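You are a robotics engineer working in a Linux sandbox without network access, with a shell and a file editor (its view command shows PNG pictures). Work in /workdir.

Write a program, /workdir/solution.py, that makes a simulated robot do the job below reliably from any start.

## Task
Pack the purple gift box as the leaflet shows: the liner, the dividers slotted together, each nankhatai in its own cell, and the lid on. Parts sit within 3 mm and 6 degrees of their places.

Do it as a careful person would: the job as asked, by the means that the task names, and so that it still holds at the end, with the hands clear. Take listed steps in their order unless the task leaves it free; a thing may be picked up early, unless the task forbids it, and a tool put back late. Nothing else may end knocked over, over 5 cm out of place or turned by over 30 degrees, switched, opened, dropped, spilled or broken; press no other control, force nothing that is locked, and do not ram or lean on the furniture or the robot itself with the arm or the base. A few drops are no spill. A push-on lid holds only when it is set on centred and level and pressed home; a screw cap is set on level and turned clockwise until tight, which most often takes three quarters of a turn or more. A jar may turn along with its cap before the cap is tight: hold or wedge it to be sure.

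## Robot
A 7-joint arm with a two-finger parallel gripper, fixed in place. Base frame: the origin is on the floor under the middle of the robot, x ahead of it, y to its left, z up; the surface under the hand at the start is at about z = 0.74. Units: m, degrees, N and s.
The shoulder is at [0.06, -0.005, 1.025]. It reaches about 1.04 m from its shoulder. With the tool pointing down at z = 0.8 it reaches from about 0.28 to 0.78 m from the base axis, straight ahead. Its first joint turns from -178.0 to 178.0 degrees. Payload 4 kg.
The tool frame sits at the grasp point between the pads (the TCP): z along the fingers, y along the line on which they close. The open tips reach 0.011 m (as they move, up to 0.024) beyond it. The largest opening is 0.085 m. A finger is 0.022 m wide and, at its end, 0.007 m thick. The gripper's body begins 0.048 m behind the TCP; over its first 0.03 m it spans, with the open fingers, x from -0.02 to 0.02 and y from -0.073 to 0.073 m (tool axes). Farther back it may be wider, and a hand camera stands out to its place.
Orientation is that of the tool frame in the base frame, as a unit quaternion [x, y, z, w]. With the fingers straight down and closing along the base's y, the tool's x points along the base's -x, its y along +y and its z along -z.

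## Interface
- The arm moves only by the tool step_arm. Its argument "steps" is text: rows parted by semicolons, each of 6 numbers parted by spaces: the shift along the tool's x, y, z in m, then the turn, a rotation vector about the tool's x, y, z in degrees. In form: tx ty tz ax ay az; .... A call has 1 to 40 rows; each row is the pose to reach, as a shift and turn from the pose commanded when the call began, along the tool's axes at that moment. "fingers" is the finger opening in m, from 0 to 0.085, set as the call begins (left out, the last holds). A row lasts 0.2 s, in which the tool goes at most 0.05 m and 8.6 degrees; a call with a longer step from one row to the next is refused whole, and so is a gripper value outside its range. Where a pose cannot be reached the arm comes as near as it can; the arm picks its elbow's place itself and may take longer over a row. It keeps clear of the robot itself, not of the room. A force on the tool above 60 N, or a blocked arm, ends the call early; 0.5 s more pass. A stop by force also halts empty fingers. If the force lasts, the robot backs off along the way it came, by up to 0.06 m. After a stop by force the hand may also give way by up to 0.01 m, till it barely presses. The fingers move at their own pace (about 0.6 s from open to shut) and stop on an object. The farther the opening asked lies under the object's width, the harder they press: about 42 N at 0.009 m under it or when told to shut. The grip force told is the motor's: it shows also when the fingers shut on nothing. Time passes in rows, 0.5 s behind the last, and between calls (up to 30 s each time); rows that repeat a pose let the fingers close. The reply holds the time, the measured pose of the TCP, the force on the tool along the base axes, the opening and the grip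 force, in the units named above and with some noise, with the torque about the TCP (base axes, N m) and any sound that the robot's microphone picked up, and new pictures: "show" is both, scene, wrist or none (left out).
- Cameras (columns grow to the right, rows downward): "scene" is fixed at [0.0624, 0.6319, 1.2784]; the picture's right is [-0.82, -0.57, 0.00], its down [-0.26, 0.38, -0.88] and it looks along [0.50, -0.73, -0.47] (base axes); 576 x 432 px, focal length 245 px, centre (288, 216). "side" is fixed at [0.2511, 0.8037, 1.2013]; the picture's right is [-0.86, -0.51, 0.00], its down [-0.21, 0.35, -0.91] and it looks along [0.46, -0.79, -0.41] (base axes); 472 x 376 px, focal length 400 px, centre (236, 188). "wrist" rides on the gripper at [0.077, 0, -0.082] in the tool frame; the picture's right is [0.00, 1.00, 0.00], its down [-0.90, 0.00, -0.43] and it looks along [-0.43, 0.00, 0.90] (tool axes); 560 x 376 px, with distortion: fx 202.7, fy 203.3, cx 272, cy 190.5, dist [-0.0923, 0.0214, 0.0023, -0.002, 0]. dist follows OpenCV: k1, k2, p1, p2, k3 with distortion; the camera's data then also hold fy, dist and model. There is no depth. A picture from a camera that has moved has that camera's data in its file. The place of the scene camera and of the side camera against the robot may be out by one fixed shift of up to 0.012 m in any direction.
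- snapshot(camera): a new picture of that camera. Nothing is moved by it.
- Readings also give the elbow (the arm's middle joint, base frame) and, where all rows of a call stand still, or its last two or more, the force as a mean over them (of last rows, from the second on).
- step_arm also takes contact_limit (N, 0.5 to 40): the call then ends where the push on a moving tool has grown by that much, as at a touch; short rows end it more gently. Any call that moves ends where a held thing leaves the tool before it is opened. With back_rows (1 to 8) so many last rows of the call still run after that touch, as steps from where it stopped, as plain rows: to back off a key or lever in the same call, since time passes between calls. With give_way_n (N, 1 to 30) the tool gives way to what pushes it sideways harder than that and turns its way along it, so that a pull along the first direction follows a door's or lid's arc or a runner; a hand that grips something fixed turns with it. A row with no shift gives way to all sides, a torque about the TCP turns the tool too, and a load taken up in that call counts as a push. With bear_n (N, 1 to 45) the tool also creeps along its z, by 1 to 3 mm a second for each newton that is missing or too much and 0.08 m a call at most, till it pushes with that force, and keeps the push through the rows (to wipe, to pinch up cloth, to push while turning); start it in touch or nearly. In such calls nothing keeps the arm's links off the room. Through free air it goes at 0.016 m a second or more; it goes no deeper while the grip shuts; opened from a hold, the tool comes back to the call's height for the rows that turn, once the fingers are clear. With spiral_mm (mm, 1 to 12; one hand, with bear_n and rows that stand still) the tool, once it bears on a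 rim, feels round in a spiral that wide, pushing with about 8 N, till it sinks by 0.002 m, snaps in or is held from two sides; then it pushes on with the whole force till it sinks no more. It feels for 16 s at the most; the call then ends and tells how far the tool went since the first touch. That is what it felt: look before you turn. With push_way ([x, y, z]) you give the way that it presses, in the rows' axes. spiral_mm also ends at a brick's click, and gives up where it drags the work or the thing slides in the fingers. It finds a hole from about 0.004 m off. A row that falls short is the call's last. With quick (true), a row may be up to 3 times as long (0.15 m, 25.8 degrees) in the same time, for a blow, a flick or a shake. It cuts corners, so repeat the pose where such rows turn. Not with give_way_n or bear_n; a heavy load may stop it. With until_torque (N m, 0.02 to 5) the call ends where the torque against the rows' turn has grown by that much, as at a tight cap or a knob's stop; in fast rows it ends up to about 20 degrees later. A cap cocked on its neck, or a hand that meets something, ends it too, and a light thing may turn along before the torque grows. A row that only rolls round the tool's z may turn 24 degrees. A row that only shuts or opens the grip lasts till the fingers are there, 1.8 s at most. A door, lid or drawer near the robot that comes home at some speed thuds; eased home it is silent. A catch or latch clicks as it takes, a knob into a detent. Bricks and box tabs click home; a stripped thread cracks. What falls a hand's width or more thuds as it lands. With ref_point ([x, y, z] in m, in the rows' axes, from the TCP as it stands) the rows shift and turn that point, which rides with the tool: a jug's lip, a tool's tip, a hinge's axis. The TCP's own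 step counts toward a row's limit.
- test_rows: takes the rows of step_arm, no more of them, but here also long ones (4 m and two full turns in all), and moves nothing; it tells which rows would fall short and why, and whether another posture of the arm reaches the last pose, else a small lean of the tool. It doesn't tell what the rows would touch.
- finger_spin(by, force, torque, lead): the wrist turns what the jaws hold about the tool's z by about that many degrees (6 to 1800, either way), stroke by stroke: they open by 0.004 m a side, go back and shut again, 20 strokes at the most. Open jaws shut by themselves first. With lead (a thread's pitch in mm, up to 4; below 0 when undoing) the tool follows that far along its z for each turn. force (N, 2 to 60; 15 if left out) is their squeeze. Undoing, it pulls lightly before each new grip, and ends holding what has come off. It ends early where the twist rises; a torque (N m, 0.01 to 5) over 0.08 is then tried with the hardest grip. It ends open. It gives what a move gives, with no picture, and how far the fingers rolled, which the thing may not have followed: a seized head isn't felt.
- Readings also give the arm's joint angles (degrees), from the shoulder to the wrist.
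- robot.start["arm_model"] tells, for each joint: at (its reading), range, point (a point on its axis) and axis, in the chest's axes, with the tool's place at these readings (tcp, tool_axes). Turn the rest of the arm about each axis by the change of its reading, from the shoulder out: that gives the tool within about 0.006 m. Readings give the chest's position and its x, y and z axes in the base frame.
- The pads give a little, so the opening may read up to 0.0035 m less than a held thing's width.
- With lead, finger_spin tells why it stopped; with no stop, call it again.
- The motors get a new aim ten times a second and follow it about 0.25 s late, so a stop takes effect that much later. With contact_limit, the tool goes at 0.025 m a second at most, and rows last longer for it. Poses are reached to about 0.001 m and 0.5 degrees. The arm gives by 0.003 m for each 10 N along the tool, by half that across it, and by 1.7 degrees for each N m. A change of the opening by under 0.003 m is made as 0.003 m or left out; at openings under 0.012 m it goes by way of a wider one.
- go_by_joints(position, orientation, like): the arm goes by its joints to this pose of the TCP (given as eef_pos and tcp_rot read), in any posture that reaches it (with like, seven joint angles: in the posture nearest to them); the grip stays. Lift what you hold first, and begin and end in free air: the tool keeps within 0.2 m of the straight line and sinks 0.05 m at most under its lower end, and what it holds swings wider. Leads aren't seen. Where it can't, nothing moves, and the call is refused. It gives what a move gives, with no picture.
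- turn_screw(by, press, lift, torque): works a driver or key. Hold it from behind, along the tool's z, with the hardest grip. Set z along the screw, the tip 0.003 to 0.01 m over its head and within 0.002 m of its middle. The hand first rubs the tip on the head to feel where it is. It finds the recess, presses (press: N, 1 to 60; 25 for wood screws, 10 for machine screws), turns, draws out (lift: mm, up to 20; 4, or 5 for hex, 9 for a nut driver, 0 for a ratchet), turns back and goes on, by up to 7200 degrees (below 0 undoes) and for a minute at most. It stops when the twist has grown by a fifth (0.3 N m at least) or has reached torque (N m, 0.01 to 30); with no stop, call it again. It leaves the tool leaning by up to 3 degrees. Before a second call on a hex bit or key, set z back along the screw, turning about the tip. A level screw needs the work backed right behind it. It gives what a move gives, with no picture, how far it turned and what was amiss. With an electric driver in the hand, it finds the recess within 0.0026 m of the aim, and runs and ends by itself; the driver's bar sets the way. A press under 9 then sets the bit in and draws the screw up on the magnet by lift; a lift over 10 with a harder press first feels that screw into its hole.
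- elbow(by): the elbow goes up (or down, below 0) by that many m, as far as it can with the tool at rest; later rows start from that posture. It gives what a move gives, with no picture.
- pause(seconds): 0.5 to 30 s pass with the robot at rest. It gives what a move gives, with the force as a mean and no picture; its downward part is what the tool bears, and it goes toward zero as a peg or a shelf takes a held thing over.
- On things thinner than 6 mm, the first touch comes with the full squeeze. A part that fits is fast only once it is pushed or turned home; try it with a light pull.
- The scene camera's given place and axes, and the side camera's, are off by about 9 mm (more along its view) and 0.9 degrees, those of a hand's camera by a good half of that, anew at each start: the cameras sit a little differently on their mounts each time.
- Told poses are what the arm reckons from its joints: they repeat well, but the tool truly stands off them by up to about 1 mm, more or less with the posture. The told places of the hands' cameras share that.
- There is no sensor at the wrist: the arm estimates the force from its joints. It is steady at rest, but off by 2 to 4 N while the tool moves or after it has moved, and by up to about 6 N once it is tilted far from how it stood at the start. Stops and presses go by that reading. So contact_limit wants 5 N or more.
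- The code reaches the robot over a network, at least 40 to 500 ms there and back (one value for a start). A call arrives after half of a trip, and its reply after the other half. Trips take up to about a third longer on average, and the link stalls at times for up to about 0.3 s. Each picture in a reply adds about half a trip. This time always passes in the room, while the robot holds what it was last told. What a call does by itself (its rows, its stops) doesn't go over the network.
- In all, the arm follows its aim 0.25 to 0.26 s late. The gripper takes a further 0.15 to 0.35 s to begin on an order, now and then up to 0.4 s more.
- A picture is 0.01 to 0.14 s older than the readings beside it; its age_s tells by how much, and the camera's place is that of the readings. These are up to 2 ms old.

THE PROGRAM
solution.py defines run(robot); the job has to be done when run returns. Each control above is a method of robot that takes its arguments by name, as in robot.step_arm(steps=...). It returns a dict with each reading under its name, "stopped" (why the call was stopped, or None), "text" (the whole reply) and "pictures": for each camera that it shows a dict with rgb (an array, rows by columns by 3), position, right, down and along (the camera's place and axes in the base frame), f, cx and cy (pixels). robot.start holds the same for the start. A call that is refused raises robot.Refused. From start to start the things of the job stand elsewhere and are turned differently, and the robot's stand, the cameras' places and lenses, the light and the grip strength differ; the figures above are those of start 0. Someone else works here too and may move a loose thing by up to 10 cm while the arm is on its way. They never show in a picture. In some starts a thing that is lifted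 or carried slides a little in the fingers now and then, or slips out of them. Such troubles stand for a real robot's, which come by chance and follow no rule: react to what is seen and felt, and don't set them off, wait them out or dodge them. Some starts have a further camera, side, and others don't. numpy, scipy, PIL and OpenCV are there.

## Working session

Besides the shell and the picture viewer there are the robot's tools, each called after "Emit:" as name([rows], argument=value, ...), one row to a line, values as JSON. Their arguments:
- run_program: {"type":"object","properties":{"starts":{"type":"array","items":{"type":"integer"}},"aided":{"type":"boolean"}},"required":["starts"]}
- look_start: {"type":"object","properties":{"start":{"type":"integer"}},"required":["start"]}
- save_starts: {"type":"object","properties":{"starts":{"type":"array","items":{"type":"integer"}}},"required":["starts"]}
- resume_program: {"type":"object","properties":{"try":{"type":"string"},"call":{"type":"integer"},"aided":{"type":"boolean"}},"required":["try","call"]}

Start 0 reads:
time: 0.0
eef_pos: [0.432, 0.1571, 1.0378]
tcp_rot: [0.0, 1.0, 0.0, 0.0]
wrist_force: [0.0, 0.0, 0.0]
ft_torque: [0.0, 0.0, 0.0]
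finger_gap: 0.0852
finger_force: 0.2
joint angles: [-4.2, 17.4, -36.0, 91.0, 10.5, 75.0, 146.8]
elbow: [0.182, -0.015, 1.4269]
chest position: [0.0, -0.0001, 1.0248]
chest axes: [[1.0, 0.0004, 0.0], [-0.0004, 1.0, 0.0], [0.0, 0.0, 1.0]]
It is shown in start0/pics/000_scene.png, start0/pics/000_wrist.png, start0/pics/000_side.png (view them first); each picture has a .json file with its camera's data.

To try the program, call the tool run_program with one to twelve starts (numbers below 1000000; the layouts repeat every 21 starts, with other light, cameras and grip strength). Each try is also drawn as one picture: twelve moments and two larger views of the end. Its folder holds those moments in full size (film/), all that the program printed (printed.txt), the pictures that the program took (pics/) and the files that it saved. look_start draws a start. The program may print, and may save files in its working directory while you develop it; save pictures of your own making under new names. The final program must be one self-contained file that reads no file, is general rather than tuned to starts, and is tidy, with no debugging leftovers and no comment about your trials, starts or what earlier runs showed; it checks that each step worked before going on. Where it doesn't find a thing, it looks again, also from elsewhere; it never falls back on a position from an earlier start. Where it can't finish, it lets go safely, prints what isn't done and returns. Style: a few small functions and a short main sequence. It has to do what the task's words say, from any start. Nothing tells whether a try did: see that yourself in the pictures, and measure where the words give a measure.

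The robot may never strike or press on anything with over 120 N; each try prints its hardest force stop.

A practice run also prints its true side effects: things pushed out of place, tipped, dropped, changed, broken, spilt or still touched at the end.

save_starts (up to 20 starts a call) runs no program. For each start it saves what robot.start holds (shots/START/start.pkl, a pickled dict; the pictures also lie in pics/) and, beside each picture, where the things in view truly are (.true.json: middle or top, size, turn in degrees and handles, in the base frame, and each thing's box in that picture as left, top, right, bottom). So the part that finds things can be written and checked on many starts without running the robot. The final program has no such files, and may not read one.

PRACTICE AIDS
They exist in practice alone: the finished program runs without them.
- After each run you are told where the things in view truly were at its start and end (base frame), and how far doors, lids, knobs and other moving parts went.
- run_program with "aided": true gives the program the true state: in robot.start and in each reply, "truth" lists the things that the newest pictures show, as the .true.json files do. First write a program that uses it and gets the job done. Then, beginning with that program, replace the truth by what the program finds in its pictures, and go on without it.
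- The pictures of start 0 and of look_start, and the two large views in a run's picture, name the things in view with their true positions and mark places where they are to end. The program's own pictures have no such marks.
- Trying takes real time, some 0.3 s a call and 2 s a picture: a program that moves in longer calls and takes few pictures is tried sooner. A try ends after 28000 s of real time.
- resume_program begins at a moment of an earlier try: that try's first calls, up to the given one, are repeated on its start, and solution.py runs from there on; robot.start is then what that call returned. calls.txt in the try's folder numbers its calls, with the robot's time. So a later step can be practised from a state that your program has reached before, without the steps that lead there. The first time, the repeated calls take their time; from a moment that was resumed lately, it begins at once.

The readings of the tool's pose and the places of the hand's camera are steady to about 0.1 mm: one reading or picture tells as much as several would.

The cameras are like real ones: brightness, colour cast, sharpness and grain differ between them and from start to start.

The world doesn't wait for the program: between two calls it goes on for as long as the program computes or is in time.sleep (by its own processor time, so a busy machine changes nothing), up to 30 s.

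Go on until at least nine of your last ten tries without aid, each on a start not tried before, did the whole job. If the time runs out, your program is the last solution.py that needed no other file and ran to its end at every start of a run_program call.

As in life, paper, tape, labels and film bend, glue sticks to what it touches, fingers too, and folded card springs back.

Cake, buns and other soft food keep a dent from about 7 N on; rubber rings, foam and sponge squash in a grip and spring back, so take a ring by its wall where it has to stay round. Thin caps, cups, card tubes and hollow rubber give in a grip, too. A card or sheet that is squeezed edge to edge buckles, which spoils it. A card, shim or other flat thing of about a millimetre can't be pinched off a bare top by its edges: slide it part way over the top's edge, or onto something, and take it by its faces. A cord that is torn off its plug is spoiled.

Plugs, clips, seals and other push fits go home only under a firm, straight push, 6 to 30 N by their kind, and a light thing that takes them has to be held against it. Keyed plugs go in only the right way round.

```bash
cd /workdir; ls -laR . | head -50; for f in start0/pics/*.json; do echo $f; cat $f; echo; done; nproc; python3 -c "import cv2, scipy, numpy; print(cv2.__version__, scipy.__version__, numpy.__version__)"
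```

```text
.:
total 16
drwxr-xr-x  4 agent agent 4096 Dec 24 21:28 .
drwxr-xr-x 22 root  root  4096 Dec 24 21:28 ..
drwxr-xr-x  2 agent agent 4096 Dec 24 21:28 pics
drwxr-xr-x  3 agent agent 4096 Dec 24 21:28 start0

./pics:
total 8
drwxr-xr-x 2 agent agent 4096 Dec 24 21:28 .
drwxr-xr-x 4 agent agent 4096 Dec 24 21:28 ..

./start0:
total 12
drwxr-xr-x 3 agent agent 4096 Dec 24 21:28 .
drwxr-xr-x 4 agent agent 4096 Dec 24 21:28 ..
drwxr-xr-x 2 agent agent 4096 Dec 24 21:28 pics

./start0/pics:
total 972
drwxr-xr-x 2 agent agent   4096 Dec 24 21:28 .
drwxr-xr-x 3 agent agent   4096 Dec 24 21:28 ..
-rw-r--r-- 1 agent agent    196 Jan  1  1970 000_scene.json
-rw-r--r-- 1 agent agent 367537 Jan  1  1970 000_scene.png
-rw-r--r-- 1 agent agent    198 Jan  1  1970 000_side.json
-rw-r--r-- 1 agent agent 292283 Jan  1  1970 000_side.png
-rw-r--r-- 1 agent agent    274 Jan  1  1970 000_wrist.json
-rw-r--r-- 1 agent agent 309124 Jan  1  1970 000_wrist.png
start0/pics/000_scene.json
{"position": [0.0624, 0.6319, 1.2784], "right": [-0.8249, -0.5653, 0.0], "down": [-0.2636, 0.3847, -0.8846], "along": [0.5, -0.7297, -0.4664], "f": 244.6, "cx": 288.0, "cy": 216.0, "age_s": 0.033}
start0/pics/000_side.json
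{"position": [0.2511, 0.8037, 1.2013], "right": [-0.8623, -0.5063, 0.0], "down": [-0.2069, 0.3524, -0.9127], "along": [0.4621, -0.787, -0.4086], "f": 400.1, "cx": 236.0, "cy": 188.0, "age_s": 0.038}
start0/pics/000_wrist.json
{"position": [0.3553, 0.1574, 1.1194], "right": [-0.0016, 1.0, -0.0005], "down": [0.9026, 0.0017, 0.4304], "along": [0.4304, 0.0001, -0.9026], "f": 202.7, "cx": 272.0, "cy": 190.5, "fy": 203.3, "dist": [-0.0923, 0.0214, 0.0023, -0.002, 0], "model": "radial", "age_s": 0.028}
2
4.12.0 1.16.1 2.3.5
```

View /workdir/start0/pics/000_scene.png

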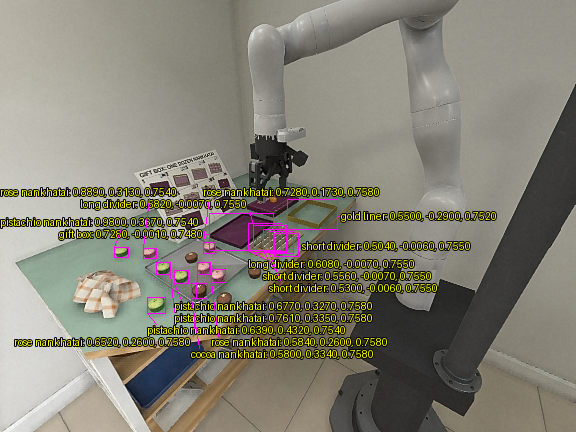

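View /workdir/start0/pics/000_wrist.png

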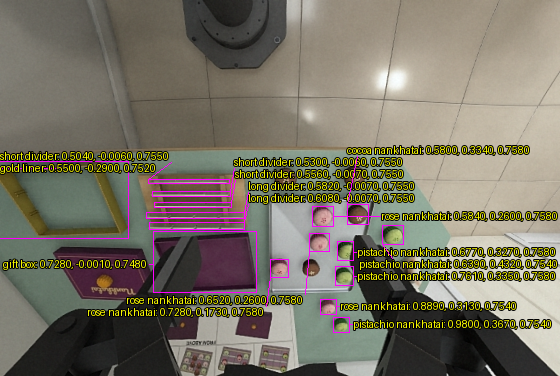

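View /workdir/start0/pics/000_side.png

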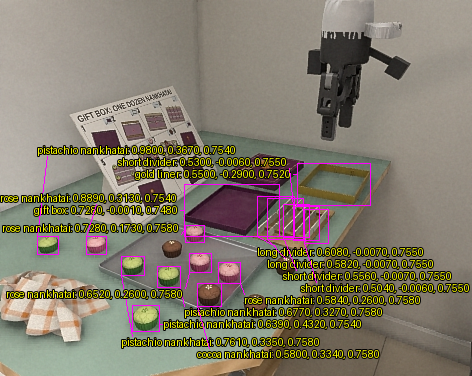

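Emit:
save_starts(starts=[0,1,2,3,4,5,6,7,8,9,10,11,12,13,14,15,16,17,18,19])

```text
shots/0: start.pkl, pics/000_scene.true.json, pics/000_wrist.true.json, pics/000_side.true.json
shots/1: start.pkl, pics/000_scene.true.json, pics/000_wrist.true.json, pics/000_side.true.json
shots/2: start.pkl, pics/000_scene.true.json, pics/000_wrist.true.json, pics/000_side.true.json
shots/3: start.pkl, pics/000_scene.true.json, pics/000_wrist.true.json, pics/000_side.true.json
shots/4: start.pkl, pics/000_scene.true.json, pics/000_wrist.true.json, pics/000_side.true.json
shots/5: start.pkl, pics/000_scene.true.json, pics/000_wrist.true.json, pics/000_side.true.json
shots/6: start.pkl, pics/000_scene.true.json, pics/000_wrist.true.json, pics/000_side.true.json
shots/7: start.pkl, pics/000_scene.true.json, pics/000_wrist.true.json, pics/000_side.true.json
shots/8: start.pkl, pics/000_scene.true.json, pics/000_wrist.true.json, pics/000_side.true.json
shots/9: start.pkl, pics/000_scene.true.json, pics/000_wrist.true.json, pics/000_side.true.json
shots/10: start.pkl, pics/000_scene.true.json, pics/000_wrist.true.json, pics/000_side.true.json
shots/11: start.pkl, pics/000_scene.true.json, pics/000_wrist.true.json, pics/000_side.true.json
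shots/12: start.pkl, pics/000_scene.true.json, pics/000_wrist.true.json, pics/000_side.true.json
shots/13: start.pkl, pics/000_scene.true.json, pics/000_wrist.true.json, pics/000_side.true.json
shots/14: start.pkl, pics/000_scene.true.json, pics/000_wrist.true.json, pics/000_side.true.json
shots/15: start.pkl, pics/000_scene.true.json, pics/000_wrist.true.json, pics/000_side.true.json
shots/16: start.pkl, pics/000_scene.true.json, pics/000_wrist.true.json, pics/000_side.true.json
shots/17: start.pkl, pics/000_scene.true.json, pics/000_wrist.true.json, pics/000_side.true.json
shots/18: start.pkl, pics/000_scene.true.json, pics/000_wrist.true.json, pics/000_side.true.json
shots/19: start.pkl, pics/000_scene.true.json, pics/000_wrist.true.json, pics/000_side.true.json
```

```bash
cd /workdir; ls -R shots | head -40; cat shots/0/pics/*wrist*.true.json 2>/dev/null | head -150
```

```text
shots:
0
1
10
11
12
13
14
15
16
17
18
19
2
3
4
5
6
7
8
9

shots/0:
pics
start.pkl

shots/0/pics:
000_scene.json
000_scene.png
000_scene.true.json
000_side.json
000_side.png
000_side.true.json
000_wrist.json
000_wrist.png
000_wrist.true.json

shots/1:
pics
start.pkl
{"time_s": 0.0, "things": [{"name": "gift box", "centre": [0.728, -0.001, 0.748], "size": [0.22, 0.168, 0.016], "yaw": -85.0, "tilt": 0, "foot_top_z": [0.74, 0.756], "box": [153, 231, 256, 292]}, {"name": "gold liner", "centre": [0.55, -0.29, 0.752], "size": [0.213, 0.161, 0.024], "yaw": -87.0, "tilt": 0, "foot_top_z": [0.74, 0.764], "box": [-9, 161, 128, 238]}, {"name": "long divider", "centre": [0.608, -0.007, 0.755], "size": [0.205, 0.002, 0.018], "yaw": -90.0, "tilt": 0, "foot_top_z": [0.746, 0.764], "box": [149, 222, 244, 229]}, {"name": "long divider", "centre": [0.582, -0.007, 0.755], "size": [0.205, 0.002, 0.018], "yaw":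 -90.0, "tilt": 0, "foot_top_z": [0.746, 0.764], "box": [146, 212, 244, 218]}, {"name": "short divider", "centre": [0.556, -0.007, 0.755], "size": [0.153, 0.002, 0.018], "yaw": -90.0, "tilt": 0, "foot_top_z": [0.746, 0.764], "box": [154, 202, 231, 207]}, {"name": "short divider", "centre": [0.53, -0.006, 0.755], "size": [0.153, 0.002, 0.018], "yaw": -90.0, "tilt": 0, "foot_top_z": [0.746, 0.764], "box": [152, 191, 230, 196]}, {"name": "short divider", "centre": [0.504, -0.006, 0.755], "size": [0.153, 0.002, 0.018], "yaw": -90.0, "tilt": 0, "foot_top_z": [0.746, 0.764], "box": [148, 179, 229, 183]}, {"name": "pistachio nankhatai", "centre": [0.98, 0.367, 0.754], "size": [0.042, 0.042, 0.028], "yaw": 56.0, "tilt": 0, "foot_top_z": [0.74, 0.768], "box": [333, 317, 349, 332]}, {"name": "pistachio nankhatai", "centre": [0.677, 0.327, 0.758], "size": [0.042, 0.042, 0.028], "yaw": 120.0, "tilt": 0, "foot_top_z": [0.744, 0.772], "box": [337, 241, 353, 260]}, {"name": "pistachio nankhatai", "centre": [0.761, 0.335, 0.758], "size": [0.042, 0.042, 0.028], "yaw": -176.0, "tilt": 0, "foot_top_z": [0.744, 0.772], "box": [335, 266, 353, 285]}, {"name": "pistachio nankhatai", "centre": [0.639, 0.432, 0.754], "size": [0.042, 0.042, 0.028], "yaw": -171.0, "tilt": 0, "foot_top_z": [0.74, 0.768], "box": [382, 225, 403, 244]}, {"name": "rose nankhatai", "centre": [0.584, 0.26, 0.758], "size": [0.042, 0.042, 0.028], "yaw": -90.0, "tilt": 0, "foot_top_z": [0.744, 0.772], "box": [312, 206, 333, 226]}, {"name": "rose nankhatai", "centre": [0.652, 0.26, 0.758], "size": [0.042, 0.042, 0.028], "yaw": -90.0, "tilt": 0, "foot_top_z": [0.744, 0.772], "box": [309, 233, 329, 251]}, {"name": "rose nankhatai", "centre": [0.728, 0.173, 0.758], "size": [0.042, 0.042, 0.028], "yaw": -35.0, "tilt": 0, "foot_top_z":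 [0.744, 0.772], "box": [270, 259, 288, 277]}, {"name": "rose nankhatai", "centre": [0.889, 0.313, 0.754], "size": [0.042, 0.042, 0.028], "yaw": -59.0, "tilt": 0, "foot_top_z": [0.74, 0.768], "box": [320, 299, 336, 314]}, {"name": "cocoa nankhatai", "centre": [0.58, 0.334, 0.758], "size": [0.042, 0.042, 0.028], "yaw": 20.0, "tilt": 0, "foot_top_z": [0.744, 0.772], "box": [347, 204, 368, 224]}]}
```

```bash
cd /workdir; cat > show.py <<'E'
import json,pickle,sys
for s in range(20):
    print('---',s)
    seen={}
    for c in ['scene','wrist','side']:
        try: t=json.load(open(f'shots/{s}/pics/000_{c}.true.json'))
        except Exception as e: print('no',c); continue
        for th in t['things']:
            seen[(th['name'],tuple(th['centre']))]=th
    if s<4:
      for k,th in sorted(seen.items()): print(th['name'],th['centre'],th['size'],th['yaw'],th['tilt'],th['foot_top_z'], {k:v for k,v in th.items() if k not in('name','centre','size','yaw','tilt','foot_top_z','box')})
    else:
      import collections
      print(collections.Counter(k[0] for k in seen))
      for k,th in sorted(seen.items()):
        if 'nank' not in k[0]: print('  ',th['name'],th['centre'],th['size'],th['yaw'])
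d=pickle.load(open('shots/0/start.pkl','rb'))
for k,v in d.items():
    if k!='pictures': print(k,v)
E
python3 show.py
```

```text
--- 0
cocoa nankhatai [0.58, 0.334, 0.758] [0.042, 0.042, 0.028] 20.0 0 [0.744, 0.772] {}
gift box [0.728, -0.001, 0.748] [0.22, 0.168, 0.016] -85.0 0 [0.74, 0.756] {}
gold liner [0.55, -0.29, 0.752] [0.213, 0.161, 0.024] -87.0 0 [0.74, 0.764] {}
long divider [0.582, -0.007, 0.755] [0.205, 0.002, 0.018] -90.0 0 [0.746, 0.764] {}
long divider [0.608, -0.007, 0.755] [0.205, 0.002, 0.018] -90.0 0 [0.746, 0.764] {}
pistachio nankhatai [0.639, 0.432, 0.754] [0.042, 0.042, 0.028] -171.0 0 [0.74, 0.768] {}
pistachio nankhatai [0.677, 0.327, 0.758] [0.042, 0.042, 0.028] 120.0 0 [0.744, 0.772] {}
pistachio nankhatai [0.761, 0.335, 0.758] [0.042, 0.042, 0.028] -176.0 0 [0.744, 0.772] {}
pistachio nankhatai [0.98, 0.367, 0.754] [0.042, 0.042, 0.028] 56.0 0 [0.74, 0.768] {}
rose nankhatai [0.584, 0.26, 0.758] [0.042, 0.042, 0.028] -90.0 0 [0.744, 0.772] {}
rose nankhatai [0.652, 0.26, 0.758] [0.042, 0.042, 0.028] -90.0 0 [0.744, 0.772] {}
rose nankhatai [0.728, 0.173, 0.758] [0.042, 0.042, 0.028] -35.0 0 [0.744, 0.772] {}
rose nankhatai [0.889, 0.313, 0.754] [0.042, 0.042, 0.028] -59.0 0 [0.74, 0.768] {}
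short divider [0.504, -0.006, 0.755] [0.153, 0.002, 0.018] -90.0 0 [0.746, 0.764] {}
short divider [0.53, -0.006, 0.755] [0.153, 0.002, 0.018] -90.0 0 [0.746, 0.764] {}
short divider [0.556, -0.007, 0.755] [0.153, 0.002, 0.018] -90.0 0 [0.746, 0.764] {}
--- 1
cocoa nankhatai [0.509, 0.189, 0.754] [0.042, 0.042, 0.028] 163.0 0 [0.74, 0.768] {}
gift box [0.742, -0.01, 0.748] [0.22, 0.168, 0.016] -81.0 0 [0.74, 0.756] {}
gold liner [0.576, -0.283, 0.752] [0.213, 0.161, 0.024] -89.0 0 [0.74, 0.764] {}
long divider [0.58, 0.002, 0.755] [0.205, 0.002, 0.018] -90.0 0 [0.746, 0.764] {}
long divider [0.606, 0.002, 0.755] [0.205, 0.002, 0.018] -90.0 0 [0.746, 0.764] {}
pistachio nankhatai [0.588, 0.302, 0.758] [0.042, 0.042, 0.028] 26.0 0 [0.744, 0.772] {}
pistachio nankhatai [0.635, 0.454, 0.754] [0.042, 0.042, 0.028] -15.0 0 [0.74, 0.768] {}
pistachio nankhatai [0.652, 0.33, 0.758] [0.042, 0.042, 0.028] -90.0 0 [0.744, 0.772] {}
pistachio nankhatai [0.783, 0.317, 0.758] [0.042, 0.042, 0.028] 29.0 0 [0.744, 0.772] {}
rose nankhatai [0.488, 0.28, 0.754] [0.042, 0.042, 0.028] 90.0 0 [0.74, 0.768] {}
rose nankhatai [0.562, 0.402, 0.754] [0.042, 0.042, 0.028] 148.0 0 [0.74, 0.768] {}
rose nankhatai [0.652, 0.26, 0.758] [0.042, 0.042, 0.028] -90.0 0 [0.744, 0.772] {}
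rose nankhatai [0.756, 0.245, 0.758] [0.042, 0.042, 0.028] -3.0 0 [0.744, 0.772] {}
short divider [0.502, 0.002, 0.755] [0.153, 0.002, 0.018] -90.0 0 [0.746, 0.764] {}
short divider [0.528, 0.002, 0.755] [0.153, 0.002, 0.018] -90.0 0 [0.746, 0.764] {}
short divider [0.554, 0.002, 0.755] [0.153, 0.002, 0.018] -90.0 0 [0.746, 0.764] {}
--- 2
cocoa nankhatai [0.26, 0.21, 0.754] [0.042, 0.042, 0.028] -155.0 0 [0.74, 0.768] {}
gift box [0.634, 0.21, 0.748] [0.22, 0.168, 0.016] -47.0 0 [0.74, 0.756] {}
gold liner [0.724, -0.12, 0.752] [0.213, 0.161, 0.024] -41.0 0 [0.74, 0.764] {}
long divider [0.498, 0.108, 0.755] [0.205, 0.002, 0.018] -46.0 0 [0.746, 0.764] {}
long divider [0.517, 0.126, 0.755] [0.205, 0.002, 0.018] -46.0 0 [0.746, 0.764] {}
pistachio nankhatai [0.243, 0.466, 0.754] [0.042, 0.042, 0.028] -84.0 0 [0.74, 0.768] {}
pistachio nankhatai [0.28, 0.311, 0.758] [0.042, 0.042, 0.028] 81.0 0 [0.744, 0.772] {}
pistachio nankhatai [0.499, 0.525, 0.754] [0.042, 0.042, 0.028] -54.0 0 [0.74, 0.768] {}
pistachio nankhatai [0.546, 0.369, 0.758] [0.042, 0.042, 0.028] -10.0 0 [0.744, 0.772] {}
rose nankhatai [0.335, 0.279, 0.758] [0.042, 0.042, 0.028] -45.0 0 [0.744, 0.772] {}
rose nankhatai [0.356, 0.397, 0.758] [0.042, 0.042, 0.028] 3.0 0 [0.744, 0.772] {}
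rose nankhatai [0.383, 0.327, 0.758] [0.042, 0.042, 0.028] -45.0 0 [0.744, 0.772] {}
rose nankhatai [0.473, 0.415, 0.758] [0.042, 0.042, 0.028] -170.0 0 [0.744, 0.772] {}
short divider [0.442, 0.053, 0.755] [0.153, 0.002, 0.018] -46.0 0 [0.746, 0.764] {}
short divider [0.461, 0.072, 0.755] [0.153, 0.002, 0.018] -46.0 0 [0.746, 0.764] {}
short divider [0.479, 0.09, 0.755] [0.153, 0.002, 0.018] -46.0 0 [0.746, 0.764] {}
--- 3
cocoa nankhatai [0.501, 0.136, 0.754] [0.042, 0.042, 0.028] 177.0 0 [0.74, 0.768] {}
gift box [0.745, -0.103, 0.748] [0.22, 0.168, 0.016] -89.0 0 [0.74, 0.756] {}
gold liner [0.579, -0.353, 0.752] [0.213, 0.161, 0.024] -86.0 0 [0.74, 0.764] {}
long divider [0.577, -0.113, 0.755] [0.205, 0.002, 0.018] -92.0 0 [0.746, 0.764] {}
long divider [0.603, -0.113, 0.755] [0.205, 0.002, 0.018] -92.0 0 [0.746, 0.764] {}
pistachio nankhatai [0.492, 0.069, 0.754] [0.042, 0.042, 0.028] -172.0 0 [0.74, 0.768] {}
pistachio nankhatai [0.58, 0.339, 0.754] [0.042, 0.042, 0.028] -95.0 0 [0.74, 0.768] {}
pistachio nankhatai [0.672, 0.222, 0.758] [0.042, 0.042, 0.028] -177.0 0 [0.744, 0.772] {}
pistachio nankhatai [0.976, 0.25, 0.754] [0.042, 0.042, 0.028] -68.0 0 [0.74, 0.768] {}
rose nankhatai [0.652, 0.16, 0.758] [0.042, 0.042, 0.028] -90.0 0 [0.744, 0.772] {}
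rose nankhatai [0.674, 0.379, 0.754] [0.042, 0.042, 0.028] -37.0 0 [0.74, 0.768] {}
rose nankhatai [0.72, 0.099, 0.758] [0.042, 0.042, 0.028] -74.0 0 [0.744, 0.772] {}
rose nankhatai [0.788, 0.16, 0.758] [0.042, 0.042, 0.028] -90.0 0 [0.744, 0.772] {}
short divider [0.499, -0.11, 0.755] [0.153, 0.002, 0.018] -92.0 0 [0.746, 0.764] {}
short divider [0.525, -0.111, 0.755] [0.153, 0.002, 0.018] -92.0 0 [0.746, 0.764] {}
short divider [0.551, -0.112, 0.755] [0.153, 0.002, 0.018] -92.0 0 [0.746, 0.764] {}
--- 4
Counter({'pistachio nankhatai': 4, 'rose nankhatai': 4, 'short divider': 3, 'long divider': 2, 'gift box': 1, 'gold liner': 1, 'cocoa nankhatai': 1})
   gift box [0.647, -0.092, 0.748] [0.22, 0.168, 0.016] -95.0
   gold liner [0.455, -0.398, 0.752] [0.213, 0.161, 0.024] -88.0
   long divider [0.477, -0.093, 0.755] [0.205, 0.002, 0.018] -89.0
   long divider [0.503, -0.093, 0.755] [0.205, 0.002, 0.018] -89.0
   short divider [0.399, -0.094, 0.755] [0.153, 0.002, 0.018] -89.0
   short divider [0.425, -0.094, 0.755] [0.153, 0.002, 0.018] -89.0
   short divider [0.451, -0.093, 0.755] [0.153, 0.002, 0.018] -89.0
--- 5
Counter({'pistachio nankhatai': 4, 'rose nankhatai': 4, 'short divider': 3, 'long divider': 2, 'gift box': 1, 'gold liner': 1, 'cocoa nankhatai': 1})
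   gift box [0.702, -0.114, 0.748] [0.22, 0.168, 0.016] -86.0
   gold liner [0.507, -0.356, 0.752] [0.213, 0.161, 0.024] -86.0
   long divider [0.53, -0.098, 0.755] [0.205, 0.002, 0.018] -90.0
   long divider [0.556, -0.098, 0.755] [0.205, 0.002, 0.018] -90.0
   short divider [0.452, -0.098, 0.755] [0.153, 0.002, 0.018] -90.0
   short divider [0.478, -0.098, 0.755] [0.153, 0.002, 0.018] -90.0
   short divider [0.504, -0.098, 0.755] [0.153, 0.002, 0.018] -90.0
--- 6
Counter({'pistachio nankhatai': 4, 'rose nankhatai': 4, 'short divider': 3, 'long divider': 2, 'gift box': 1, 'gold liner': 1, 'cocoa nankhatai': 1})
   gift box [0.689, -0.064, 0.748] [0.22, 0.168, 0.016] -100.0
   gold liner [0.52, -0.328, 0.752] [0.213, 0.161, 0.024] -82.0
   long divider [0.528, -0.032, 0.755] [0.205, 0.002, 0.018] -89.0
   long divider [0.554, -0.031, 0.755] [0.205, 0.002, 0.018] -89.0
   short divider [0.45, -0.033, 0.755] [0.153, 0.002, 0.018] -89.0
   short divider [0.476, -0.033, 0.755] [0.153, 0.002, 0.018] -89.0
   short divider [0.502, -0.032, 0.755] [0.153, 0.002, 0.018] -89.0
--- 7
Counter({'pistachio nankhatai': 4, 'rose nankhatai': 4, 'short divider': 3, 'long divider': 2, 'gift box': 1, 'gold liner': 1, 'cocoa nankhatai': 1})
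   gift box [0.632, -0.064, 0.748] [0.22, 0.168, 0.016] -92.0
   gold liner [0.483, -0.337, 0.752] [0.213, 0.161, 0.024] -94.0
   long divider [0.483, -0.07, 0.755] [0.205, 0.002, 0.018] -87.0
   long divider [0.509, -0.068, 0.755] [0.205, 0.002, 0.018] -87.0
   short divider [0.405, -0.074, 0.755] [0.153, 0.002, 0.018] -87.0
   short divider [0.431, -0.072, 0.755] [0.153, 0.002, 0.018] -87.0
   short divider [0.457, -0.071, 0.755] [0.153, 0.002, 0.018] -87.0
--- 8
Counter({'pistachio nankhatai': 4, 'rose nankhatai': 4, 'short divider': 3, 'long divider': 2, 'gift box': 1, 'gold liner': 1, 'cocoa nankhatai': 1})
   gift box [0.691, -0.154, 0.748] [0.22, 0.168, 0.016] -83.0
   gold liner [0.513, -0.448, 0.752] [0.213, 0.161, 0.024] -87.0
   long divider [0.526, -0.145, 0.755] [0.205, 0.002, 0.018] -87.0
   long divider [0.552, -0.144, 0.755] [0.205, 0.002, 0.018] -87.0
   short divider [0.449, -0.15, 0.755] [0.153, 0.002, 0.018] -87.0
   short divider [0.475, -0.148, 0.755] [0.153, 0.002, 0.018] -87.0
   short divider [0.501, -0.147, 0.755] [0.153, 0.002, 0.018] -87.0
--- 9
Counter({'pistachio nankhatai': 4, 'rose nankhatai': 4, 'short divider': 3, 'long divider': 2, 'gift box': 1, 'gold liner': 1, 'cocoa nankhatai': 1})
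   gift box [0.621, 0.487, 0.748] [0.22, 0.168, 0.016] 3.0
   gold liner [0.869, 0.323, 0.752] [0.213, 0.161, 0.024] 5.0
   long divider [0.61, 0.327, 0.755] [0.205, 0.002, 0.018] -5.0
   long divider [0.613, 0.353, 0.755] [0.205, 0.002, 0.018] -5.0
   short divider [0.604, 0.249, 0.755] [0.153, 0.002, 0.018] -5.0
   short divider [0.606, 0.275, 0.755] [0.153, 0.002, 0.018] -5.0
   short divider [0.608, 0.301, 0.755] [0.153, 0.002, 0.018] -5.0
--- 10
Counter({'pistachio nankhatai': 4, 'rose nankhatai': 4, 'short divider': 3, 'long divider': 2, 'gift box': 1, 'gold liner': 1, 'cocoa nankhatai': 1})
   gift box [0.706, -0.083, 0.748] [0.22, 0.168, 0.016] -89.0
   gold liner [0.52, -0.361, 0.752] [0.213, 0.161, 0.024] -90.0
   long divider [0.527, -0.081, 0.755] [0.205, 0.002, 0.018] -91.0
   long divider [0.553, -0.081, 0.755] [0.205, 0.002, 0.018] -91.0
   short divider [0.449, -0.079, 0.755] [0.153, 0.002, 0.018] -91.0
   short divider [0.475, -0.08, 0.755] [0.153, 0.002, 0.018] -91.0
   short divider [0.501, -0.08, 0.755] [0.153, 0.002, 0.018] -91.0
--- 11
Counter({'pistachio nankhatai': 4, 'rose nankhatai': 4, 'short divider': 3, 'long divider': 2, 'gift box': 1, 'gold liner': 1, 'cocoa nankhatai': 1})
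   gift box [0.744, -0.145, 0.748] [0.22, 0.168, 0.016] -90.0
   gold liner [0.573, -0.434, 0.752] [0.213, 0.161, 0.024] -92.0
   long divider [0.579, -0.161, 0.755] [0.205, 0.002, 0.018] -82.0
   long divider [0.605, -0.158, 0.755] [0.205, 0.002, 0.018] -82.0
   short divider [0.502, -0.172, 0.755] [0.153, 0.002, 0.018] -82.0
   short divider [0.527, -0.169, 0.755] [0.153, 0.002, 0.018] -82.0
   short divider [0.553, -0.165, 0.755] [0.153, 0.002, 0.018] -82.0
--- 12
Counter({'pistachio nankhatai': 4, 'rose nankhatai': 4, 'short divider': 3, 'long divider': 2, 'gift box': 1, 'gold liner': 1, 'cocoa nankhatai': 1})
   gift box [0.716, 0.051, 0.748] [0.22, 0.168, 0.016] -37.0
   gold liner [0.777, -0.269, 0.752] [0.213, 0.161, 0.024] -47.0
   long divider [0.585, -0.048, 0.755] [0.205, 0.002, 0.018] -45.0
   long divider [0.604, -0.03, 0.755] [0.205, 0.002, 0.018] -45.0
   short divider [0.53, -0.103, 0.755] [0.153, 0.002, 0.018] -45.0
   short divider [0.549, -0.085, 0.755] [0.153, 0.002, 0.018] -45.0
   short divider [0.567, -0.066, 0.755] [0.153, 0.002, 0.018] -45.0
--- 13
Counter({'pistachio nankhatai': 4, 'rose nankhatai': 4, 'short divider': 3, 'long divider': 2, 'gift box': 1, 'gold liner': 1, 'cocoa nankhatai': 1})
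   gift box [0.686, 0.068, 0.748] [0.22, 0.168, 0.016] -50.0
   gold liner [0.762, -0.251, 0.752] [0.213, 0.161, 0.024] -36.0
   long divider [0.585, -0.048, 0.755] [0.205, 0.002, 0.018] -45.0
   long divider [0.604, -0.03, 0.755] [0.205, 0.002, 0.018] -45.0
   short divider [0.53, -0.103, 0.755] [0.153, 0.002, 0.018] -45.0
   short divider [0.549, -0.085, 0.755] [0.153, 0.002, 0.018] -45.0
   short divider [0.567, -0.066, 0.755] [0.153, 0.002, 0.018] -45.0
--- 14
Counter({'pistachio nankhatai': 4, 'rose nankhatai': 4, 'short divider': 3, 'long divider': 2, 'gift box': 1, 'gold liner': 1, 'cocoa nankhatai': 1})
   gift box [0.767, -0.005, 0.748] [0.22, 0.168, 0.016] -47.0
   gold liner [0.854, -0.344, 0.752] [0.213, 0.161, 0.024] -47.0
   long divider [0.675, -0.139, 0.755] [0.205, 0.002, 0.018] -46.0
   long divider [0.694, -0.12, 0.755] [0.205, 0.002, 0.018] -46.0
   short divider [0.619, -0.193, 0.755] [0.153, 0.002, 0.018] -46.0
   short divider [0.638, -0.175, 0.755] [0.153, 0.002, 0.018] -46.0
   short divider [0.656, -0.157, 0.755] [0.153, 0.002, 0.018] -46.0
--- 15
Counter({'pistachio nankhatai': 4, 'rose nankhatai': 4, 'short divider': 3, 'long divider': 2, 'gift box': 1, 'gold liner': 1, 'cocoa nankhatai': 1})
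   gift box [0.7, -0.093, 0.748] [0.22, 0.168, 0.016] -93.0
   gold liner [0.507, -0.402, 0.752] [0.213, 0.161, 0.024] -87.0
   long divider [0.53, -0.112, 0.755] [0.205, 0.002, 0.018] -93.0
   long divider [0.556, -0.113, 0.755] [0.205, 0.002, 0.018] -93.0
   short divider [0.452, -0.107, 0.755] [0.153, 0.002, 0.018] -93.0
   short divider [0.478, -0.109, 0.755] [0.153, 0.002, 0.018] -93.0
   short divider [0.504, -0.11, 0.755] [0.153, 0.002, 0.018] -93.0
--- 16
Counter({'pistachio nankhatai': 4, 'rose nankhatai': 4, 'short divider': 3, 'long divider': 2, 'gift box': 1, 'gold liner': 1, 'cocoa nankhatai': 1})
   gift box [0.695, -0.11, 0.748] [0.22, 0.168, 0.016] -98.0
   gold liner [0.515, -0.401, 0.752] [0.213, 0.161, 0.024] -90.0
   long divider [0.53, -0.098, 0.755] [0.205, 0.002, 0.018] -90.0
   long divider [0.556, -0.098, 0.755] [0.205, 0.002, 0.018] -90.0
   short divider [0.452, -0.098, 0.755] [0.153, 0.002, 0.018] -90.0
   short divider [0.478, -0.098, 0.755] [0.153, 0.002, 0.018] -90.0
   short divider [0.504, -0.098, 0.755] [0.153, 0.002, 0.018] -90.0
--- 17
Counter({'pistachio nankhatai': 4, 'rose nankhatai': 4, 'short divider': 3, 'long divider': 2, 'gift box': 1, 'gold liner': 1, 'cocoa nankhatai': 1})
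   gift box [0.638, 0.032, 0.748] [0.22, 0.168, 0.016] -101.0
   gold liner [0.471, -0.233, 0.752] [0.213, 0.161, 0.024] -98.0
   long divider [0.476, 0.05, 0.755] [0.205, 0.002, 0.018] -87.0
   long divider [0.502, 0.051, 0.755] [0.205, 0.002, 0.018] -87.0
   short divider [0.398, 0.045, 0.755] [0.153, 0.002, 0.018] -87.0
   short divider [0.424, 0.047, 0.755] [0.153, 0.002, 0.018] -87.0
   short divider [0.45, 0.048, 0.755] [0.153, 0.002, 0.018] -87.0
--- 18
Counter({'pistachio nankhatai': 4, 'rose nankhatai': 4, 'short divider': 3, 'long divider': 2, 'gift box': 1, 'gold liner': 1, 'cocoa nankhatai': 1})
   gift box [0.707, 0.073, 0.748] [0.22, 0.168, 0.016] -42.0
   gold liner [0.764, -0.235, 0.752] [0.213, 0.161, 0.024] -40.0
   long divider [0.6, -0.065, 0.755] [0.205, 0.002, 0.018] -45.0
   long divider [0.618, -0.046, 0.755] [0.205, 0.002, 0.018] -45.0
   short divider [0.544, -0.12, 0.755] [0.153, 0.002, 0.018] -45.0
   short divider [0.563, -0.101, 0.755] [0.153, 0.002, 0.018] -45.0
   short divider [0.581, -0.083, 0.755] [0.153, 0.002, 0.018] -45.0
--- 19
Counter({'pistachio nankhatai': 4, 'rose nankhatai': 4, 'short divider': 3, 'long divider': 2, 'gift box': 1, 'gold liner': 1, 'cocoa nankhatai': 1})
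   gift box [0.658, -0.17, 0.748] [0.22, 0.168, 0.016] -93.0
   gold liner [0.454, -0.404, 0.752] [0.213, 0.161, 0.024] -92.0
   long divider [0.48, -0.148, 0.755] [0.205, 0.002, 0.018] -90.0
   long divider [0.506, -0.148, 0.755] [0.205, 0.002, 0.018] -90.0
   short divider [0.402, -0.148, 0.755] [0.153, 0.002, 0.018] -90.0
   short divider [0.428, -0.148, 0.755] [0.153, 0.002, 0.018] -90.0
   short divider [0.454, -0.148, 0.755] [0.153, 0.002, 0.018] -90.0
stopped None
text time: 0.0
eef_pos: [0.432, 0.1571, 1.0378]
tcp_rot: [0.0, 1.0, 0.0, 0.0]
wrist_force: [0.0, 0.0, 0.0]
ft_torque: [0.0, 0.0, 0.0]
finger_gap: 0.0852
finger_force: 0.2
joint angles: [-4.2, 17.4, -36.0, 91.0, 10.5, 75.0, 146.8]
elbow: [0.182, -0.015, 1.4269]
chest position: [0.0, -0.0001, 1.0248]
chest axes: [[1.0, 0.0004, 0.0], [-0.0004, 1.0, 0.0], [0.0, 0.0, 1.0]]
time 0.0
eef_pos [0.432, 0.1571, 1.0378]
tcp_rot [0.0, 1.0, 0.0, 0.0]
wrist_force [0.0, 0.0, 0.0]
ft_torque [0.0, 0.0, 0.0]
finger_gap 0.0852
finger_force 0.2
joint angles [-4.2, 17.4, -36.0, 91.0, 10.5, 75.0, 146.8]
elbow [0.182, -0.015, 1.4269]
chest position [0.0, -0.0001, 1.0248]
chest axes [[1.0, 0.0004, 0.0], [-0.0004, 1.0, 0.0], [0.0, 0.0, 1.0]]
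arm_model {'at': [-4.18, 17.45, -35.97, 90.95, 10.5, 75.04, 146.75], 'range': [[-175.0, 175.0], [-126.0, 126.0], [-175.0, 175.0], [2.0, 145.0], [-175.0, 175.0], [-117.0, 117.0], [-175.0, 175.0]], 'point': [[0.06, 0.0, -0.1284], [0.0596, -0.0054, 0.0], [0.1221, -0.0163, 0.2007], [0.1818, -0.0155, 0.4025], [0.3469, 0.1003, 0.3498], [0.4324, 0.1566, 0.3224], [0.4322, 0.1567, 0.1549]], 'axis': [[0.0, 0.0, 1.0], [0.0728, 0.9973, 0.0], [-0.299, 0.0218, -0.954], [-0.5, 0.848, 0.1761], [-0.8077, -0.5299, 0.2585], [-0.5485, 0.8361, 0.0], [0.0004, 0.0002, 1.0]], 'slides': [False, False, False, False, False, False, False], 'tcp': [0.4322, 0.1567, 0.0129], 'tool_axes': [[-1.0, -0.0004, 0.0004], [-0.0004, 1.0, -0.0002], [-0.0004, -0.0002, -1.0]]}
```

```bash
cd /workdir; mkdir -p v; python3 -c "
import cv2,numpy as np
for c in ['scene','wrist','side']:
    im=cv2.imread(f'shots/0/pics/000_{c}.png'); cv2.imwrite(f'v/s0_{c}.png',cv2.resize(im,None,fx=3,fy=3,interpolation=cv2.INTER_CUBIC))
"
```

```text
(no output)
```

View /workdir/v/s0_side.png

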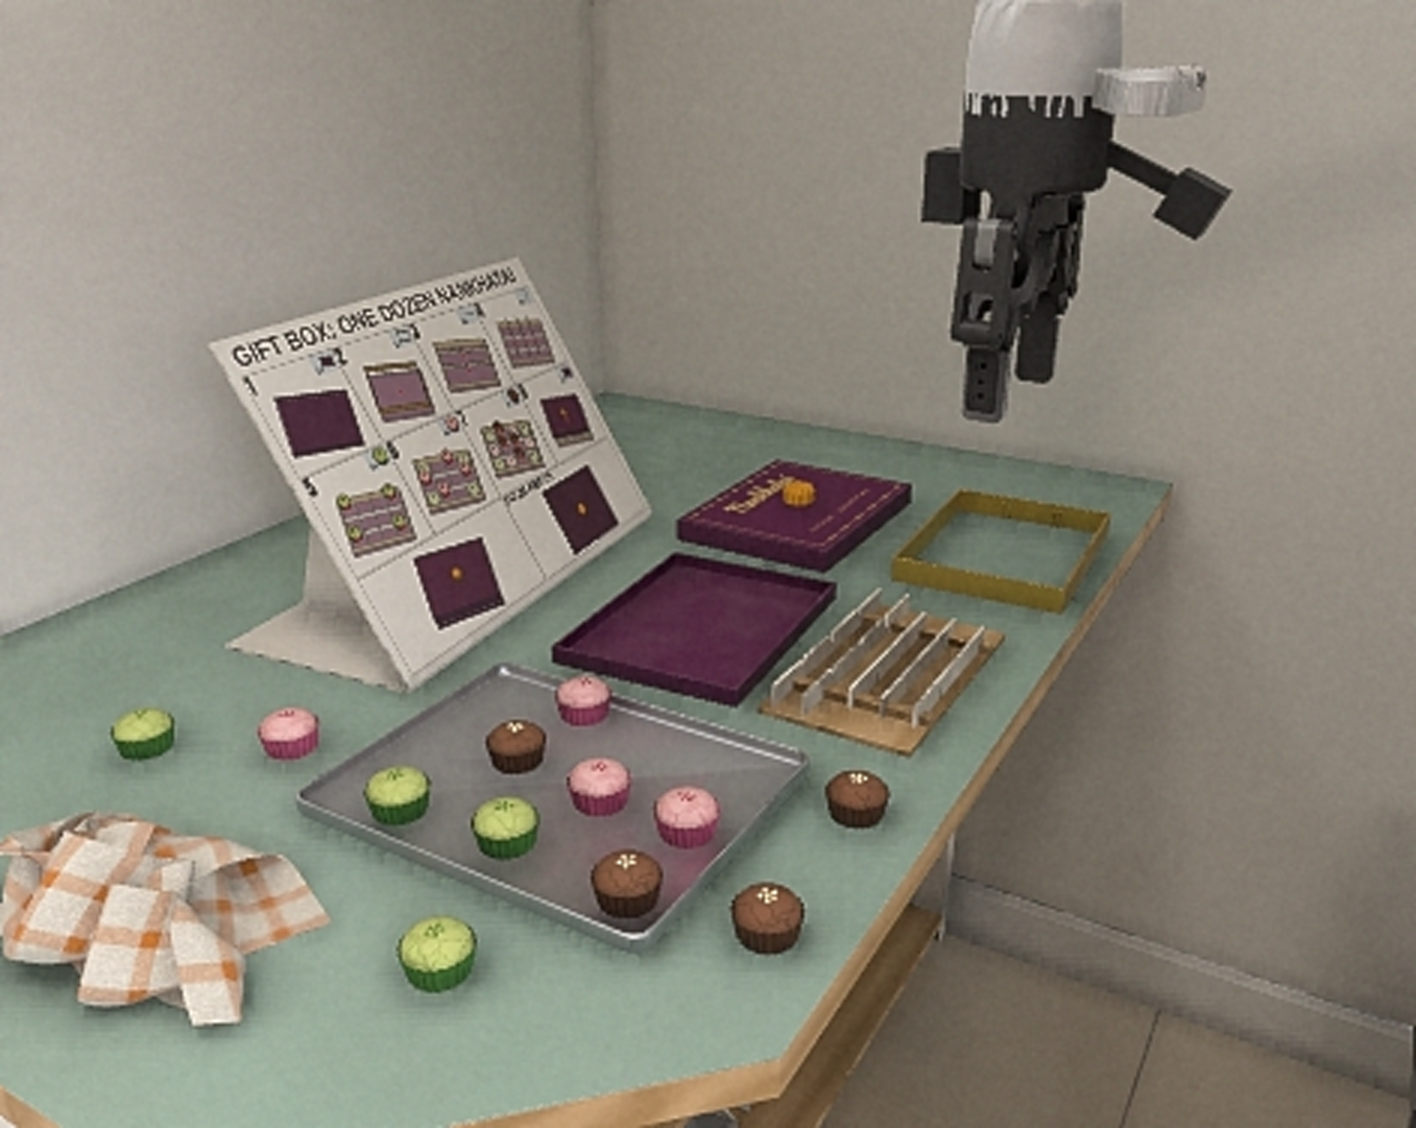

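View /workdir/v/s0_wrist.png

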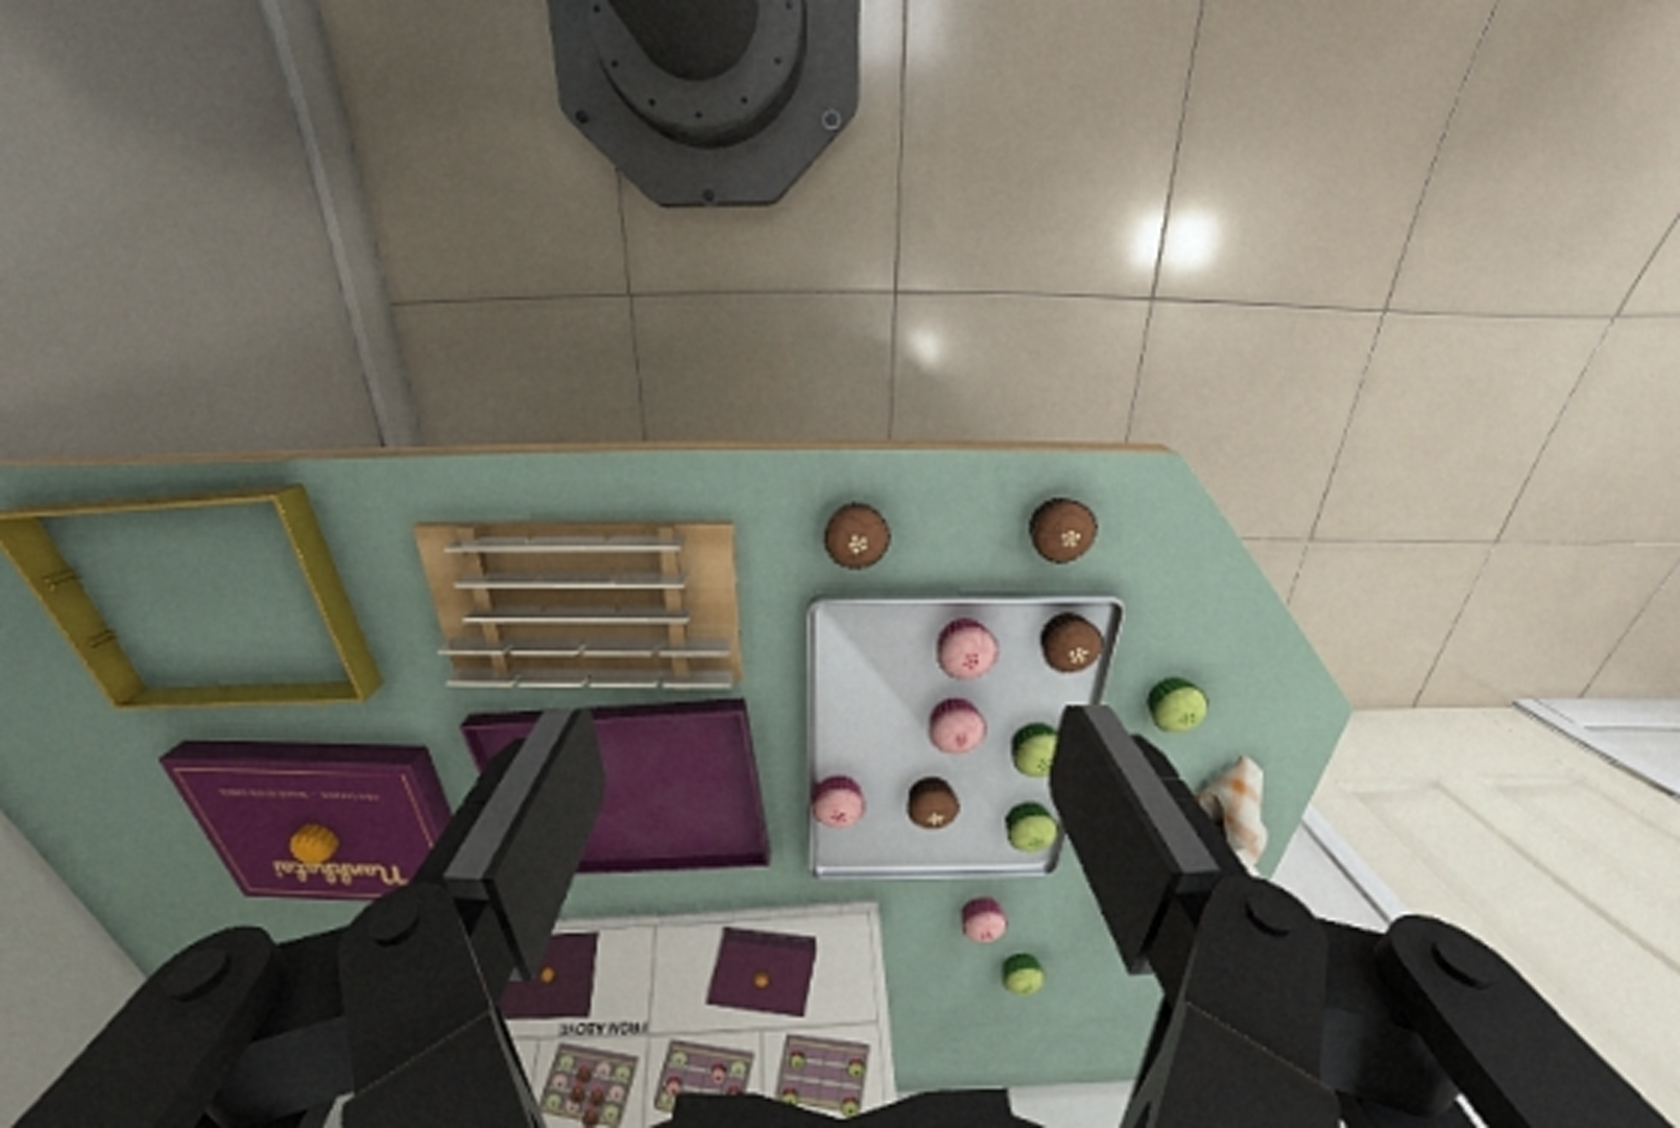

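```bash
cd /workdir; python3 -c "
import cv2,numpy as np
for c in ['scene','wrist','side']:
  for g in range(2):
    ims=[]
    for s in range(g*10,g*10+10):
        im=cv2.imread(f'shots/{s}/pics/000_{c}.png'); im=cv2.resize(im,(560,400)); cv2.putText(im,str(s),(5,25),0,0.9,(0,0,255),2); ims.append(im)
    ims+= [np.zeros_like(ims[0])]*2
    cv2.imwrite(f'v/m_{c}{g}.png',np.vstack([np.hstack(ims[i*3:i*3+3]) for i in range(4)]))
"
```

```text
(no output)
```

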